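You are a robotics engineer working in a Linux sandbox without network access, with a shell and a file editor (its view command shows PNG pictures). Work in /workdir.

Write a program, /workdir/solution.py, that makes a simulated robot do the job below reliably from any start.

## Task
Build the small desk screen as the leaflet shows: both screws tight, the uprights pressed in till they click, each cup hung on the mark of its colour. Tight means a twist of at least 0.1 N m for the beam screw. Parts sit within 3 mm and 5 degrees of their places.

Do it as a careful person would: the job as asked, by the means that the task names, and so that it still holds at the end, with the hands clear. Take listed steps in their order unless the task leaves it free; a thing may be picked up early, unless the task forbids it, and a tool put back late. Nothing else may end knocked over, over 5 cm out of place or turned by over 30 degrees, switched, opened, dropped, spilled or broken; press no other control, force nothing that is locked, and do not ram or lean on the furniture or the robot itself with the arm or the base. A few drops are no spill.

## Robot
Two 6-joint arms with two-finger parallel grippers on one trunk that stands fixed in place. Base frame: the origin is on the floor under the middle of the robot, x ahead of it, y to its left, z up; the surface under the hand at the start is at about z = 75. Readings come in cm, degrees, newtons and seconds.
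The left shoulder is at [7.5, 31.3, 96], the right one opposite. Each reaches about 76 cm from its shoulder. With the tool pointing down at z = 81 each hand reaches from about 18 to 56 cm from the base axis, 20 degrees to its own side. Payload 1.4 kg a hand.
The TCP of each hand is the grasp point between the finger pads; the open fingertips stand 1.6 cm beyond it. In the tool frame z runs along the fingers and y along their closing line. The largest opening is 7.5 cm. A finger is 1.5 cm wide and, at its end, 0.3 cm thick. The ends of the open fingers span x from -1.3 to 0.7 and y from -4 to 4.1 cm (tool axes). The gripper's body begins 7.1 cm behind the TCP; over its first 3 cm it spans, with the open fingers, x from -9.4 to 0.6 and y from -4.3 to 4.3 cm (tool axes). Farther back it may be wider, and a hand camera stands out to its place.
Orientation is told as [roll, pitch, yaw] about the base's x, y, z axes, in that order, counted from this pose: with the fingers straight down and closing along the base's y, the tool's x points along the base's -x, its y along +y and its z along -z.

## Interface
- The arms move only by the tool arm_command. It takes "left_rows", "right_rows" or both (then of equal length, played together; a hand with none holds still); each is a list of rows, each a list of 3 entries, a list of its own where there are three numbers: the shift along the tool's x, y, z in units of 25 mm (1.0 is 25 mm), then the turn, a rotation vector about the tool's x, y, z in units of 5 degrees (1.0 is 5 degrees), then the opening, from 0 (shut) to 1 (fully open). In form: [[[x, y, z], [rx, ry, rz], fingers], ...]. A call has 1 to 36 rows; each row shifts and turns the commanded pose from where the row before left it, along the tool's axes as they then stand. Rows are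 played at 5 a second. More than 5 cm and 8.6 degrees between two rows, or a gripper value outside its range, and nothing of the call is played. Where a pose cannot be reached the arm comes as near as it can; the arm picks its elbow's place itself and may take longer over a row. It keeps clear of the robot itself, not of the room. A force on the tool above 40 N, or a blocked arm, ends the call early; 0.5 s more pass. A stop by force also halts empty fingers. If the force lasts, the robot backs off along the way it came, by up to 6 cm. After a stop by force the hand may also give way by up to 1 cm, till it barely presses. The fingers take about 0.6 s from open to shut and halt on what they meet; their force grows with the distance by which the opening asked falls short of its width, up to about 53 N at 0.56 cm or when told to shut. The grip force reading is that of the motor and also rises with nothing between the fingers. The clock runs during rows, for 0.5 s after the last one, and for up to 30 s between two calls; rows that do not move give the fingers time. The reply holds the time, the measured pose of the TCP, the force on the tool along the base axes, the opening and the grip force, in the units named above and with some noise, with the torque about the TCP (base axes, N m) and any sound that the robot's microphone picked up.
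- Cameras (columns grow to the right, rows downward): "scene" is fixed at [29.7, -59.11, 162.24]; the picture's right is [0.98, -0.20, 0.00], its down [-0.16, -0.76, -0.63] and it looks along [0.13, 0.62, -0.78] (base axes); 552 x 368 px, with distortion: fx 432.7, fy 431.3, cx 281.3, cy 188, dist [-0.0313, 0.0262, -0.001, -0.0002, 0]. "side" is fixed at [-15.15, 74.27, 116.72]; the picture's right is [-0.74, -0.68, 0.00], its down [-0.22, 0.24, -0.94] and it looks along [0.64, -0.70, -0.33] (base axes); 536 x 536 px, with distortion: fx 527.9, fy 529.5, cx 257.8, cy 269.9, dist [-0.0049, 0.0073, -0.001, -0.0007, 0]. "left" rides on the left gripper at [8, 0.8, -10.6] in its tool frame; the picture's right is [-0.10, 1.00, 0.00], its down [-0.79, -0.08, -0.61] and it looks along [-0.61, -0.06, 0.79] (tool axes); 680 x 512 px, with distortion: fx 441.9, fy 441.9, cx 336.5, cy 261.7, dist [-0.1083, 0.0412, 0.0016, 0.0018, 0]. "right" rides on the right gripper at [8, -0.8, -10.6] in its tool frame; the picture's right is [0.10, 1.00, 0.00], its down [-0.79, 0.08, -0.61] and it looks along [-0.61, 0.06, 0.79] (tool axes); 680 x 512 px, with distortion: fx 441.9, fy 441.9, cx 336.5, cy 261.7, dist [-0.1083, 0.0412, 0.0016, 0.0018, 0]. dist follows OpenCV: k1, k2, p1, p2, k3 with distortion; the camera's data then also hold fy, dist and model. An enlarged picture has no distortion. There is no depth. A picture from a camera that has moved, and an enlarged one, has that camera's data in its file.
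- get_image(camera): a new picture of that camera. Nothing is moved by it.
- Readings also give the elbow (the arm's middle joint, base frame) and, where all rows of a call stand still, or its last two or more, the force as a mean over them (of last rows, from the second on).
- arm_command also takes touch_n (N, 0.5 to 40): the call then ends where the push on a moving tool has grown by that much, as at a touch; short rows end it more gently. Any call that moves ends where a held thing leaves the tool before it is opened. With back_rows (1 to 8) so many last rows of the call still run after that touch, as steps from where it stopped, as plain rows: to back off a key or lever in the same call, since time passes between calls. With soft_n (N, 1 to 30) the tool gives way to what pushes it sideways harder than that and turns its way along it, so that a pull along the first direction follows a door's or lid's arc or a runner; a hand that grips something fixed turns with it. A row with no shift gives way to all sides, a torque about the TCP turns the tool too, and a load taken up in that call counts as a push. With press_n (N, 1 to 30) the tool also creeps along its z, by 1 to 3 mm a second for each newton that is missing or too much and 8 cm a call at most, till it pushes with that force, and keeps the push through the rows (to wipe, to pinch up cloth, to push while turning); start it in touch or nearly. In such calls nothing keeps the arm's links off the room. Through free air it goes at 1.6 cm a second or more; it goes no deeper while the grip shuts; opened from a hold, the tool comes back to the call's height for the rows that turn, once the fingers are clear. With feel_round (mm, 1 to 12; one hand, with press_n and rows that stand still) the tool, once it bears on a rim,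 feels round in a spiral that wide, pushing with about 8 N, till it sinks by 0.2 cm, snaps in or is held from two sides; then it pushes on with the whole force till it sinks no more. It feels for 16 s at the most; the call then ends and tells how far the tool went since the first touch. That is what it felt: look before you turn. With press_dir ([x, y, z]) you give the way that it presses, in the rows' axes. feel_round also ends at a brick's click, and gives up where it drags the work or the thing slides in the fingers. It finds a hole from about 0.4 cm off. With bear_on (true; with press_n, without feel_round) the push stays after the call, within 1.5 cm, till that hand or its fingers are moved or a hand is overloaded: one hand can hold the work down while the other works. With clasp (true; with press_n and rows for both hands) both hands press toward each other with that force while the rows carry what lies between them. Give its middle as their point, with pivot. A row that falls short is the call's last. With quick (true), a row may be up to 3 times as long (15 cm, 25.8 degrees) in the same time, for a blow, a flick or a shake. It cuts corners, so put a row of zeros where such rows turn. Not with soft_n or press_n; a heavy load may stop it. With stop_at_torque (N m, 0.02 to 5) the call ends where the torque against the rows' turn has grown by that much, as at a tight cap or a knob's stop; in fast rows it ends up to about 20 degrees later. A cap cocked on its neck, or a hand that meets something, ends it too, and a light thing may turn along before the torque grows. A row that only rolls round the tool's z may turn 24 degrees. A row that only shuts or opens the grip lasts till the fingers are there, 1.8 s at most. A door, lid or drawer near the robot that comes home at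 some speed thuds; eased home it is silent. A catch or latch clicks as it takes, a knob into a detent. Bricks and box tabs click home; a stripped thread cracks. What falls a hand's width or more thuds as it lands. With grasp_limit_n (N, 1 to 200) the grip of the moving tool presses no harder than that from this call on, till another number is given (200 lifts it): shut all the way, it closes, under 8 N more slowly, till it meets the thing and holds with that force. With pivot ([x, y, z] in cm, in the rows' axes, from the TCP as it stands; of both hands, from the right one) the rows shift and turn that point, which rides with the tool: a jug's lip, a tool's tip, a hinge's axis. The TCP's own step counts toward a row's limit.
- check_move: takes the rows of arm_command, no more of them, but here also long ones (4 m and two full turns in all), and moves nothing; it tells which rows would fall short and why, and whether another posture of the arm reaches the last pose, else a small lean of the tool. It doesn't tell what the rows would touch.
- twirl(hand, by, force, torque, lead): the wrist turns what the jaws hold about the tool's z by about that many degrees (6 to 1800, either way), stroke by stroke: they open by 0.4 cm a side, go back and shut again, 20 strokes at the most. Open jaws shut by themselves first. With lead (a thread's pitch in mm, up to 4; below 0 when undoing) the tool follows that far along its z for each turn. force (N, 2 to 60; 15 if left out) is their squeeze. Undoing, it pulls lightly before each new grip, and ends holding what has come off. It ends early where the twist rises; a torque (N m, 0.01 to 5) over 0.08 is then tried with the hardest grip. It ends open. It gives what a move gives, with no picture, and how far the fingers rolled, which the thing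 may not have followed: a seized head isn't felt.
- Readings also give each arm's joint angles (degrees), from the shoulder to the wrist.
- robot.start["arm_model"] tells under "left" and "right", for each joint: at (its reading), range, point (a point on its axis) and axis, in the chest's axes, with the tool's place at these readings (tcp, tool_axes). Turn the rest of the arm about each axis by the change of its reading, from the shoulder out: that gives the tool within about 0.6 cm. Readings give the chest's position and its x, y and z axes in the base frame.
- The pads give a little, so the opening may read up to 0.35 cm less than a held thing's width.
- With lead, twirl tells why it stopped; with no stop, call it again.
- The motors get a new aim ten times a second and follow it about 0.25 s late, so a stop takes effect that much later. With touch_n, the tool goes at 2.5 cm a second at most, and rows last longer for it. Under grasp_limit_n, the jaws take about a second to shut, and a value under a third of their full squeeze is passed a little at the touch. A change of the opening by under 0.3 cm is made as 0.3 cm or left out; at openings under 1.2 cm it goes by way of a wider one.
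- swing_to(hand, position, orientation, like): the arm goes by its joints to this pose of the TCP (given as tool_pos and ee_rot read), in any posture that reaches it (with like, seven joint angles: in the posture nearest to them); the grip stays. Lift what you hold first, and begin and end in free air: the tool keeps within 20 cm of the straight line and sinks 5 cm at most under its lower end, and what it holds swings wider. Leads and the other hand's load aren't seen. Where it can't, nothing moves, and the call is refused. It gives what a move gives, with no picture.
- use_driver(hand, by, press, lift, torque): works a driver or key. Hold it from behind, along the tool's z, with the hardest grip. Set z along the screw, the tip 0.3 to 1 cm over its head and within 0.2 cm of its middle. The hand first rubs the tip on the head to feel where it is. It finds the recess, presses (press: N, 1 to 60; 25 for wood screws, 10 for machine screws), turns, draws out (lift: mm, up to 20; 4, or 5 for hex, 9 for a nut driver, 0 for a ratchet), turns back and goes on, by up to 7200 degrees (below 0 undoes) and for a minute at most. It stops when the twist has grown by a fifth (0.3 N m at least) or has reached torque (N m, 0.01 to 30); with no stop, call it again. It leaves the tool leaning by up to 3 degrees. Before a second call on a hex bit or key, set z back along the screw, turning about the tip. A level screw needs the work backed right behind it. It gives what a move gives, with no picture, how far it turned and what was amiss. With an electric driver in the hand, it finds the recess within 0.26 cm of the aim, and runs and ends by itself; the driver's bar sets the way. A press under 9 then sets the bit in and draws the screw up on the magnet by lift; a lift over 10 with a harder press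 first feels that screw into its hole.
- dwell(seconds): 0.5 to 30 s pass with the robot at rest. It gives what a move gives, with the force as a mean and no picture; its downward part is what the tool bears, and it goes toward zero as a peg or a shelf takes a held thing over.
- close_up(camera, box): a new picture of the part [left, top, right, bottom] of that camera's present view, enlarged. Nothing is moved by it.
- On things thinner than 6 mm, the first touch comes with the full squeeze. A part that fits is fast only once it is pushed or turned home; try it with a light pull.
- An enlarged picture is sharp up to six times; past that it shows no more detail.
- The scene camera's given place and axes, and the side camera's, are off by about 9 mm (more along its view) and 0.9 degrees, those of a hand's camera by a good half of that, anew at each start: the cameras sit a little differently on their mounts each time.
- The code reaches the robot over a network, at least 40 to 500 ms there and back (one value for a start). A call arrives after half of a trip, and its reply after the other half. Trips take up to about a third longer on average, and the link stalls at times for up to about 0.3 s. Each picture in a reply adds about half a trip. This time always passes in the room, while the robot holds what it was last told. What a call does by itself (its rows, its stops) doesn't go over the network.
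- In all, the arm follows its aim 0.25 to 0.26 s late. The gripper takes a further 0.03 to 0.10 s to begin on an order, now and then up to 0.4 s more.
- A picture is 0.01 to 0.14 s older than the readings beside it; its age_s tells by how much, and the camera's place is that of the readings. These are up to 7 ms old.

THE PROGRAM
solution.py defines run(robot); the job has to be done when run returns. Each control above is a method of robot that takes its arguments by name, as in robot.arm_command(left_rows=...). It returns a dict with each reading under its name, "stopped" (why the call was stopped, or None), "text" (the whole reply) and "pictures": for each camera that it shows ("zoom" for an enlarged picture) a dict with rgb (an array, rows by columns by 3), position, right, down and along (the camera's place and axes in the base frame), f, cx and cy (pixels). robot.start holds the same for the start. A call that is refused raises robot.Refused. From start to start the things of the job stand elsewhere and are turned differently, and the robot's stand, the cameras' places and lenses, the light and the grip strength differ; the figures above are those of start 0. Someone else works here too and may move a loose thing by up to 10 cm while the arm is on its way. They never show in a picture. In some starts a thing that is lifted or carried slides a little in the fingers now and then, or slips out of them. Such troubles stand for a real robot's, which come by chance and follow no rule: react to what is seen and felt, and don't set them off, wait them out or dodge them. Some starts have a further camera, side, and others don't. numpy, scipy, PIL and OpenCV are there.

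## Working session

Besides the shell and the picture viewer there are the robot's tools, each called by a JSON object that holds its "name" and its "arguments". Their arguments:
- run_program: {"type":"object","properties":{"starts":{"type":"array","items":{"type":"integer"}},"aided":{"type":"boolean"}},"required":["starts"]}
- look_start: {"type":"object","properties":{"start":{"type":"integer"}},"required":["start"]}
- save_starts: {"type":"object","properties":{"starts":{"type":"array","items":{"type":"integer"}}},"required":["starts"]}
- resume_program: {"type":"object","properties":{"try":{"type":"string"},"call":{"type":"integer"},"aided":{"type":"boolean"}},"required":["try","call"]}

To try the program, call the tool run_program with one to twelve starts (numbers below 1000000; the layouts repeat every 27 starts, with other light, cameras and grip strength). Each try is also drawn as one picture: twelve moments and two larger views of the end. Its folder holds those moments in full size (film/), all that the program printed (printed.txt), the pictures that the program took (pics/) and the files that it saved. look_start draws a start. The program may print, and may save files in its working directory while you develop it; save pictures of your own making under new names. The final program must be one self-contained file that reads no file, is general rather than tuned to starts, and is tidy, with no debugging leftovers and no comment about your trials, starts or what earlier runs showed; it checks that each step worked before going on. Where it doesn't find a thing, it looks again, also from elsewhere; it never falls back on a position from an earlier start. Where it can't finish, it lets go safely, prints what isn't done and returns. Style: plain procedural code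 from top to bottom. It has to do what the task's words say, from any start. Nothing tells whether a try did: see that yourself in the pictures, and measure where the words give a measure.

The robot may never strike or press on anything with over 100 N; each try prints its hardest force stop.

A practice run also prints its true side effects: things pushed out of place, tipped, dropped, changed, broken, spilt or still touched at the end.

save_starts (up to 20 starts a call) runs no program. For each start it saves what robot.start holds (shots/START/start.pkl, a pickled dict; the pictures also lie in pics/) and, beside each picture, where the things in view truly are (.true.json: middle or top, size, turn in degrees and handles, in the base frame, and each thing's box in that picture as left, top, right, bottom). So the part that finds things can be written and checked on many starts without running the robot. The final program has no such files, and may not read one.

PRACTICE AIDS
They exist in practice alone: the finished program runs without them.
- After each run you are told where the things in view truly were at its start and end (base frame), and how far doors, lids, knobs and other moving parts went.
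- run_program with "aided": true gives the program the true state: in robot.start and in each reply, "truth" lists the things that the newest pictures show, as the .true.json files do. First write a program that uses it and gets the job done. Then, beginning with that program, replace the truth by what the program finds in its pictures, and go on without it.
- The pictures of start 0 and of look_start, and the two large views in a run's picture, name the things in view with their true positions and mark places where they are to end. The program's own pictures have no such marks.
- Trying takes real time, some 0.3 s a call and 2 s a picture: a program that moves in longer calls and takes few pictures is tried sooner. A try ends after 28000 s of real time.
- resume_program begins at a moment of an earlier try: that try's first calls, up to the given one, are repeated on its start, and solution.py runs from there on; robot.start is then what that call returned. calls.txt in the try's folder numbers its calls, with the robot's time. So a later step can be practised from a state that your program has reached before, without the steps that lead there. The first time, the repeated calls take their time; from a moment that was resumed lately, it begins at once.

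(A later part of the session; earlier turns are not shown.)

```bash
cd /workdir/dev; W=150 ./tv 037_start32 "track\|viewpoint\|dip\|watch left" | awk '/===== brown/{p=1} /===== beige/{p=0} p' | grep -v "settle" | head -75
```

```text
===== brown slat
  grasp left brown slat appeal -41.18 7.39 -1.25 at [6.00 0.00 3.20] lean 25.00 1.20
  grasp right brown slat appeal -106.20 8.00 -33.27 at [-6.00 0.00 3.13] lean 40.00 1.20
  stopover brown slat [45.60 -4.47 75.00] 36.58 appeal 6.33 7.00 6.33 cost 1.49 1885
  grasp left brown slat appeal 7.00 8.00 8.00 at [0.00 0.00 3.18] lean 15.00 1.20
  grasp right brown slat appeal 2.33 8.00 8.00 at [-6.00 0.00 3.13] lean 40.00 1.20
  travel left [-15.74 24.10 111.54 52.54 12.25 -69.44] corners 3
  is there brown slat 0.91
  is there brown slat 0.89
  gripped brown slat 0.80 1.20 [0.05 0.02 -0.04 0.43 -0.80 -0.13]
  in hand brown slat [0.00 -0.04 -0.06 0.16 -0.40 -0.42] 0.80
  travel left [-48.96 67.71 41.26 72.34 12.00 -94.07] corners 4
  is there brown slat 0.97
  grasp left brown slat appeal -42.21 8.00 -1.77 at [6.00 0.00 3.20] lean 25.00 1.20
  grasp right brown slat appeal 6.33 8.00 8.00 at [0.00 0.00 3.20] lean 25.00 1.20
  travel left [35.00 0.00 105.00 65.00 0.00 0.00] corners 3
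  travel right [31.70 34.13 93.30 27.37 3.88 5.39] corners 2
  is there brown slat 0.92
  is there brown slat 0.90
  gripped brown slat 0.82 1.20 [-0.07 -0.09 -0.06 -0.12 -0.07 0.08]
  in hand brown slat [-0.05 -0.07 -0.08 0.48 0.16 0.27] 0.82
  travel right [45.80 27.40 62.22 65.39 -2.75 -8.27] corners 4
  travel left [27.32 18.00 114.03 82.83 -82.89 76.19] corners 2
  watch right brown slat (0.93 0.97 0.00 0.98) [-0.12 0.22 16.45 -0.60 -0.30 -0.07]
  watch right brown slat (0.98 0.97 0.00 0.95) [0.10 -0.08 15.84 -0.57 1.87 0.11]
  watch right brown slat (0.97 0.93 0.00 0.97) [0.05 -0.06 13.68 -0.17 -1.36 0.15]
ENTER brown slat 0 14.60 [0.12 -0.14 13.02 0.09 0.06 14.38] [0.11 -0.04 13.70 0.09 -2.36 0.35]
  watch right brown slat (0.97 0.95 0.00 0.97) [-0.04 0.18 13.89 -0.21 -2.91 -0.30]
  watch right brown slat (0.96 1.00 0.00 0.97) [0.02 -0.04 13.93 -0.62 -2.99 0.13]
  watch right brown slat (0.98 1.00 0.00 0.98) [0.07 -0.01 12.69 -0.38 -4.81 0.23]
ENTER brown slat 1 14.60 [0.10 -0.06 11.34 -0.01 0.05 14.02] [0.04 -0.01 12.68 -0.27 -4.66 0.17]
  watch right brown slat (0.94 0.86 0.00 0.98) [0.17 0.03 11.66 -0.04 -6.26 0.19]
ENTER brown slat 0 13.50 [0.28 -0.00 9.93 0.09 0.05 13.45] [0.19 0.02 11.69 -0.11 -6.14 0.09]
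  watch right brown slat (0.96 1.00 0.00 0.98) [0.20 0.08 11.87 -0.31 -6.64 -0.07]
  watch right brown slat (0.94 0.83 0.00 0.97) [0.22 0.09 11.90 -0.38 -6.68 -0.09]
ENTER brown slat 1 13.50 [0.34 0.11 9.99 0.12 0.07 13.80] [0.23 0.09 11.90 -0.32 -6.62 -0.10]
  watch right brown slat (0.96 1.00 0.00 0.95) [0.21 0.19 11.88 -0.04 -6.57 0.02]
  watch right brown slat (0.94 0.91 0.00 0.98) [0.21 0.14 11.86 -0.04 -6.57 0.04]
  watch right brown slat (0.96 0.81 0.00 0.97) [0.26 0.22 11.79 -0.23 -6.77 -0.06]
  watch right brown slat (0.96 0.83 0.00 0.97) [0.22 0.08 11.82 0.29 -7.02 0.14]
  watch right brown slat (0.93 0.91 0.00 0.98) [0.24 0.12 11.89 0.42 -7.05 0.09]
  watch right brown slat (0.96 0.91 0.00 0.98) [0.27 0.11 11.91 0.42 -7.13 0.11]
ENTER brown slat 2 13.50 [0.40 0.09 9.90 0.15 0.13 13.94] [0.27 0.11 11.92 0.48 -7.05 0.09]
  watch right brown slat (0.95 1.00 0.00 0.97) [0.30 0.14 11.82 -0.38 -7.52 -0.01]
  watch right brown slat (0.94 0.00 0.00 0.97) [0.29 0.14 11.66 -0.37 -7.95 0.02]
  watch right brown slat (0.97 0.00 0.00 0.96) [0.28 0.15 11.73 -0.32 -7.94 -0.02]
  watch right brown slat (0.95 0.79 0.00 0.97) [0.29 0.10 11.75 -0.30 -8.09 0.15]
  watch right brown slat (0.94 0.80 0.00 0.97) [0.28 0.10 11.83 -0.21 -8.04 0.18]
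  watch right brown slat (0.96 0.83 0.00 0.98) [0.30 0.09 11.84 -0.19 -8.10 0.27]
ENTER brown slat 3 13.50 [0.47 0.02 9.53 0.14 0.16 14.15] [0.30 0.09 11.84 -0.15 -8.03 0.24]
  watch right brown slat (0.96 0.00 0.00 0.97) [0.30 0.05 11.86 0.55 -8.40 0.16]
  watch right brown slat (0.96 0.00 0.00 0.97) [0.35 0.07 12.02 -0.17 -9.18 0.03]
  watch right brown slat (0.96 0.00 0.00 0.97) [0.36 0.02 11.87 -0.28 -9.53 -0.01]
  watch right brown slat (0.95 0.00 0.00 0.96) [0.33 0.08 12.06 -0.10 -9.87 -0.02]
  watch right brown slat (0.98 0.00 0.00 0.96) [0.37 0.03 12.20 0.03 -10.28 0.04]
  watch right brown slat (0.95 0.00 0.00 0.97) [0.36 0.01 12.19 0.06 -10.32 0.11]
ENTER brown slat 4 13.50 [0.62 -0.01 9.26 0.09 0.01 15.13] [0.36 -0.00 12.19 0.15 -10.24 0.05]
  watch right brown slat (0.97 0.00 0.00 0.97) [0.37 0.22 12.29 0.11 -11.12 -0.08]
  watch right brown slat (0.96 0.00 0.00 0.96) [0.37 0.18 12.61 0.03 -11.15 -0.17]
  watch right brown slat (0.94 0.00 0.00 0.98) [0.37 0.16 12.62 -0.10 -11.51 -0.16]
  watch right brown slat (0.96 0.00 0.00 0.95) [0.39 0.05 12.80 -0.23 -11.73 0.06]
  watch right brown slat (0.95 0.00 0.00 0.97) [0.38 0.00 12.81 0.06 -12.55 0.06]
  watch right brown slat (0.95 0.00 0.00 0.96) [0.37 -0.00 12.80 0.01 -12.55 0.08]
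ENTER brown slat 5 13.50 [0.77 -0.03 9.25 -0.01 0.01 16.37] [0.38 -0.01 12.81 0.02 -12.46 0.08]
PUT brown slat False ((brown slat [0.40 -0.04 0.09] -0.05 13))
GLIDE CUT right 9 11
  travel right [46.22 25.96 65.00 62.40 -3.13 -8.15] corners 3
  travel left [12.89 28.79 95.33 75.98 -77.82 72.77] corners 2
  watch right brown slat (0.94 0.93 0.00 0.97) [0.09 -0.15 16.59 -0.40 -0.44 -0.05]
  watch right brown slat (0.94 0.93 0.00 0.98) [0.05 0.15 15.96 -0.02 2.05 -0.15]
  watch right brown slat (0.95 0.93 0.00 0.97) [0.07 0.07 15.86 0.39 2.02 -0.15]
  watch right brown slat (0.95 0.96 0.00 0.99) [-0.01 0.09 13.51 0.85 -1.19 0.12]
ENTER brown slat 0 14.60 [-0.04 0.08 13.19 -0.04 0.11 13.80] [-0.04 0.10 13.50 0.90 -1.05 0.05]
  watch right brown slat (0.94 0.92 0.00 0.97) [-0.04 -0.06 13.52 0.45 -1.06 0.08]
  watch right brown slat (0.96 1.00 0.00 0.98) [-0.01 -0.04 12.20 0.71 -2.85 -0.01]
```

```bash
cd /workdir/dev; W=150 ./tv 037_start15 "track\|viewpoint\|dip" | awk '/===== beam/{p=1} /PUT beam/{p=0} p' | tail -12; echo; W=150 ./tv 037_start16 "track\|viewpoint\|dip" | awk '/===== screw 1/{p=1} /PUT screw/{p=0} p' | tail -12;  W=170 ./tv 037_start14 | grep STROKE | head -16
```

```text
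   settle right [0.00 0.02 0.01 0.28 0.36 -0.07] 3
  watch right beam (0.96 1.00) [-0.10 -0.09 1.30 -0.34 -0.00 0.04]
  watch left beam (0.90 0.94) [-0.09 -0.10 1.29 -0.36 0.02 -0.00]
   settle right [-0.02 -0.02 -0.01 0.07 0.39 0.05] 3
  watch right beam (0.96 1.00) [-0.08 0.04 1.31 -0.03 -0.01 -0.07]
  watch left beam (0.90 0.94) [-0.08 0.04 1.30 0.03 -0.02 -0.08]
   settle right [0.02 -0.03 0.04 0.03 0.29 0.02] 5
  watch right beam (0.90 1.00) [-0.21 0.05 1.31 -0.02 0.30 -0.05]
  watch left beam (0.92 0.93) [-0.27 0.05 1.33 0.03 0.45 -0.08]
   settle right [0.25 0.00 -0.05 -0.04 -0.22 0.00] 15
  watch right beam (0.81 1.00) [-0.53 0.21 1.44 0.09 0.96 -0.26]
  watch left beam (0.88 0.94) [-0.68 0.23 1.56 0.09 1.39 -0.31]

===== screw 1
  grasp left screw 1 appeal 8.00 8.00 8.00 at [0.00 0.00 1.55] lean 0.00 1.10
  grasp right screw 1 appeal -1191.18 -578.59 -75.16 at [0.00 0.00 1.55] lean 0.00 1.10
  travel left [-21.19 48.68 63.72 66.33 0.27 -59.75] corners 4
  is there screw 1 0.00
  travel left [-47.90 6.42 137.80 25.76 50.10 -85.00] corners 2
  SLIPPED left block 0.19 0.45 0.81 [-1.61 -2.61 -0.02 -0.30 0.02 -16.69]
  is there block 0.81
  travel left [-50.45 9.56 138.88 19.24 39.71 -87.59] corners 2
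  is there screw 1 0.90
STROKE h 0.52 ((80.80 -38.00)) w 0.92 [0.08 0.08 0.05] head [0.04 0.06 1.77]
STROKE h 0.47 ((80.80 153.00)) w 0.96 [0.05 0.06 0.02] head [0.04 0.07 1.74]
STROKE h 0.42 ((80.80 -6.00)) w 0.92 [0.07 0.04 0.09] head [0.01 0.08 1.70]
STROKE h 0.37 ((80.70 -178.00)) w 0.92 [0.04 0.08 0.05] head [0.01 0.10 1.73]
STROKE h 0.32 ((80.70 17.00)) w 0.96 [0.08 0.08 0.11] head [-0.01 0.08 1.71]
STROKE h 0.27 ((80.60 -153.00)) w 0.96 [0.04 0.03 0.05] head [0.04 0.04 1.70]
STROKE h 0.23 ((80.60 42.00)) w 0.92 [0.04 0.11 0.07] head [0.01 0.01 1.69]
STROKE h 0.19 ((80.50 -127.00)) w 0.92 [0.07 0.04 0.13] head [-0.04 0.03 1.69]
STROKE h 0.14 ((80.50 66.00)) w 0.92 [0.08 0.06 0.05] head [-0.03 -0.05 1.74]
STROKE h 0.09 ((80.40 -101.00)) w 0.92 [0.09 0.08 0.06] head [-0.02 0.00 1.69]
STROKE h 0.06 ((80.40 96.00)) w 0.92 [0.01 0.08 0.26] head [-0.03 -0.09 1.68]
STROKE h 0.12 ((80.40 84.00)) w 0.92 [0.14 0.25 0.06] head [0.37 -0.12 1.76]
STROKE h 0.14 ((80.40 64.00)) w 0.92 [0.22 0.28 0.32] head [0.17 -0.09 1.69]
STROKE h 0.49 ((80.80 -34.00) (80.40 64.00)) w 0.92 [0.03 0.04 0.07] head [0.08 0.01 1.63]
STROKE h 0.44 ((80.80 155.00) (80.40 64.00)) w 0.92 [0.06 0.09 0.10] head [0.00 0.04 1.68]
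STROKE h 0.38 ((80.80 -12.00) (80.40 64.00)) w 0.96 [0.09 0.03 0.07] head [0.11 0.08 1.64]
```

```bash
cd /workdir/dev; cat ../runs/03[67]_start*/trace.txt | grep "is there" | awk '{n=$3; s=$NF; if(s>0) a[n]=a[n]" "s} END{for(k in a) print k, a[k]}' | while read k r; do echo $k $(echo $r | tr ' ' '\n' | sort -n | head -12); done; cat geo.py | grep -n "def pose_distance" -A5; grep -n "def gap" -A6 geo.py; grep -n "def nudge" -A6 geo.py; grep -n "def carry_over" -A8 geo.py; sed -n 60,100p dry.py; cp -r /workdir/dev/*.py /tmp/ 2>/dev/null; mkdir -p old037; cp geo.py shapes.py see.py kin.py parts.py belief.py find.py move.py plan.py look.py survey.py grasp.py handle.py haul.py mate.py screw.py build.py old037/
```

```text
clip 0.85 0.86 0.87 0.87 0.88 0.88 0.89 0.90 0.90 0.90 0.90 0.91
spacer 0.80 0.80 0.83 0.83 0.85 0.85 0.85 0.86 0.86 0.87 0.88 0.88
block 0.81
brown 0.64 0.75 0.76 0.76 0.78 0.79 0.81 0.82 0.82 0.83 0.83 0.83
pen 0.59 0.71 0.74 0.82 0.82 0.83 0.83 0.83 0.84 0.84 0.85 0.86
beam 0.65 0.82 0.83 0.85 0.87 0.88 0.89 0.92 0.92 0.92 0.92 0.94
beige 0.77 0.82 0.82 0.83 0.85 0.86 0.87 0.88 0.88 0.88 0.90 0.90
upright 0.69 0.73 0.82 0.82 0.84 0.84 0.85 0.85 0.85 0.85 0.86 0.86
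foot 0.65 0.67 0.77 0.80 0.82 0.82 0.84 0.85 0.85 0.85 0.86 0.86
rail 0.83 0.84 0.84 0.84 0.85 0.86 0.87 0.87 0.88 0.89 0.89 0.89
note 0.89 0.90 0.91 0.91 0.91 0.91 0.91 0.91 0.92 0.92 0.92 0.92
screw 0.90 0.90 0.90 0.90 0.90 0.90 0.90 0.90 0.91 0.91 0.91 0.91
teal 0.79 0.80 0.84 0.84 0.87 0.88 0.89 0.90 0.91 0.92 0.92 0.93
82:def pose_distance(A, B):
83-    """The larger of the shift between two poses and a third of the degrees between them."""
84-    move = gap(A, B)
85-    return max(np.linalg.norm(move[:3]), np.linalg.norm(move[3:]) / 3)
86-
87-
76:def gap(A, B):
77-    """The small motion, in A's axes, that leads from A to B."""
78-    D = inverse(A) @ B
79-    return np.r_[D[:3, 3], turn_vector(D[:3, :3])]
80-
81-
82-def pose_distance(A, B):
71:def nudge(v):
72-    """The pose of a small motion: three shifts, then a rotation vector."""
73-    return pose(turn(v[3:], 1.0), v[:3])
74-
75-
76-def gap(A, B):
77-    """The small motion, in A's axes, that leads from A to B."""
88:def carry_over(T):
89-    """The matrix that tells a small motion of frame T in the axes that T is given in."""
90-    R, p = T[:3, :3], T[:3, 3]
91-    A = np.zeros((6, 6))
92-    A[:3, :3] = A[3:, 3:] = R
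93-    A[:3, 3:] = np.radians(np.cross(p, R.T).T)
94-    return A
95-
96-
    ok=_pw(robot,hand,name)
    if not ok: S['notes'].append(f"{name}:no watcher")
    return ok
def survey(robot): return True
def haul_foot(robot):
    r=np.random.default_rng(S['seed']); p=plan_haul([])[-1]
    for _ in range(200):
        believe('foot',None,flat_pose(r.uniform(37,40.5),r.uniform(0,4),r.uniform(-148,-130)),np.full(6,.05))
        if min(thing_distance(apply(where('foot'),outer_points('foot')),*g).min() for g in surroundings('right',['foot','table']))>0.7: break
    else: S['notes'].append('site blocked')
    ARM['right']['read']=HOME+[-35,0,0,0,0,0]; S['t']+=160; return True
def setup(st):
    begin_belief(pickle.load(open(f'/workdir/shots/{st}/start.pkl','rb'))); FIXTURES.clear(); begin_driving(None)
    for h in HANDS: ARM[h]['read']=HOME+[35*SIDE[h],0,0,0,0,0]
    T=devlib.truth_poses(devlib.truth_of(st)); g=lambda k:[t for n,t in T if n==k]; d=np.full(6,0.05)
    for n in('foot','beam','rail','pen','clip','note'): believe(n,None,g(n)[0],d)
    for n,t in zip(SPACERS,sorted(g('spacer'),key=lambda t:t[0,3])): believe(n,None,t,d)
    for n,t in zip(('teal slat','brown slat','beige slat'),sorted(g('slat'),key=lambda t:t[0,3])): believe(n,None,t,d)
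    u=sorted(g('upright'),key=lambda t:t[1,3]); B=u[0]@shift(0.26,-1.5,-2.8); believe('block',None,B,d)
    for n,o in FITTINGS.items(): believe(n,'block',o,d)
    FIXTURES['rest']=(where('brown slat'),REST)
def top(label=''):
    im=np.full((560,400,3),255,np.uint8); P=lambda p:(int((p[0]-10)*4.5),int((66-p[1])*4.5))
    for k,(lo,hi,_) in FURNITURE.items(): cv2.rectangle(im,P(lo),P(hi),(180,180,180))
    for n,(T,sol) in [(n,(where(n),SHAPES[n]['solids'])) for n in PLACE]+list(FIXTURES.items()):
        for lo,hi,_ in sol:
            c=apply(T,[(x,y,z) for x in(lo[0],hi[0]) for y in(lo[1],hi[1]) for z in (lo[2],hi[2])]); cv2.polylines(im,[cv2.convexHull(np.array([P(p) for p in c]))],True,(200,0,0))
        cv2.putText(im,n[:5],P(T[:3,3]),0,0.35,(0,0,255))
    for h in HANDS: cv2.circle(im,P(BASE[h]+[5,0,0]),4,(0,150,0),-1)
    cv2.putText(im,label,(5,12),0,0.45,(0,0,0)); return im
def checkpoint(tag):
    if tag in('survey','haul','done_upright 2'): cv2.imwrite(f"/tmp/top{S['seed']}_{tag[:4]}.png",top(f"{S['seed']} {tag}")); pickle.dump((ARM,PLACE,CARRIER,FIXTURES),open(f"/tmp/st{S['seed']}_{tag[:4]}.pkl",'wb'))
def load(st,tag):
    setup(st)
    for d,v in zip((ARM,PLACE,CARRIER,FIXTURES),pickle.load(open(f"/tmp/st{st}_{tag}.pkl",'rb'))): d.clear(); d.update(v)
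if __name__=='__main__':
  for st in map(int,sys.argv[1:]):
    TRACE[:]=[open(f'/tmp/dry{st}.txt','w')]; S.update(t=0,pics=0,notes=[],step='haul',seed=st); t0=time.process_time(); setup(st); undone=list(SEATS)
    try: build(None,undone)
    except Exception: import traceback; traceback.print_exc()
    notes=[n for i,n in enumerate(S['notes']) if n not in S['notes'][max(0,i-3):i]]
```

```bash
cd /workdir/dev; wc -l *.py | tail -70; cat mk.py; cat x1.py; cat ed.py
```

```text
    22 cal7.py
    20 cal8.py
    16 cal9.py
    61 devlib.py
    74 devrun.py
   101 dry.py
    42 e1.py
     4 ed.py
   236 find.py
   106 geo.py
   159 grasp.py
   176 handle.py
   110 haul.py
   107 kin.py
    21 lay.py
    67 look.py
    21 map.py
   198 mate.py
    13 mk.py
    24 mont.py
   148 move.py
    28 off.py
    21 offl.py
    15 ortho.py
   128 parts.py
   136 plan.py
    94 screw.py
   195 see.py
    93 shapes.py
    12 steps.py
   109 survey.py
    13 t1.py
    17 t10.py
    22 t11.py
    18 t12.py
    49 t13.py
    25 t14.py
    24 t15.py
    13 t16.py
    20 t17.py
    20 t18.py
    18 t19.py
    20 t2.py
    12 t20.py
    13 t21.py
    13 t22.py
     7 t23.py
    18 t24.py
    14 t3.py
    18 t30.py
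     5 t31.py
    12 t4.py
    15 t40.py
     7 t41.py
     7 t42.py
    27 t5.py
    25 t50.py
    23 t51.py
    16 t52.py
    17 t53.py
    15 t54.py
    13 t6.py
    14 t7.py
    25 t8.py
     9 t9.py
    12 trace0.py
     3 x1.py
    17 x2.py
    16 x3.py
  3673 total
import sys,re
MODS='geo shapes see kin parts belief find move plan look survey grasp handle haul mate screw build'.split()
args=sys.argv[1:]
final='--final' in args
args=[a for a in args if a!='--final']
out=''
for f in ([] if final else ['trace0'])+MODS+args:
    s=open('/workdir/dev/'+f+'.py').read()
    s=re.sub(r'(?m)^from \w+ import \*\n','',s)
    if final: s=re.sub(r'(?m)^.*#dbg\n','',s)
    out+=('\n\n' if out else '')+s
if final: out=out.replace('def job(robot):','def run(robot):')
open('/workdir/solution.py','w').write(out)
def body(robot):
    job(robot); final_truth(robot)
def run(robot): harness(robot,body)
def sub(f,a,b,n=1):
    f='/workdir/dev/'+f; s=open(f).read(); assert a in s,(f,a); open(f,'w').write(s.replace(a,b) if n==0 else s.replace(a,b,n))
def between(f,a,b,new):
    f='/workdir/dev/'+f; s=open(f).read(); i=s.index(a); j=s.index(b,i+1) if b else len(s); open(f,'w').write(s[:i]+new+s[j:])
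```

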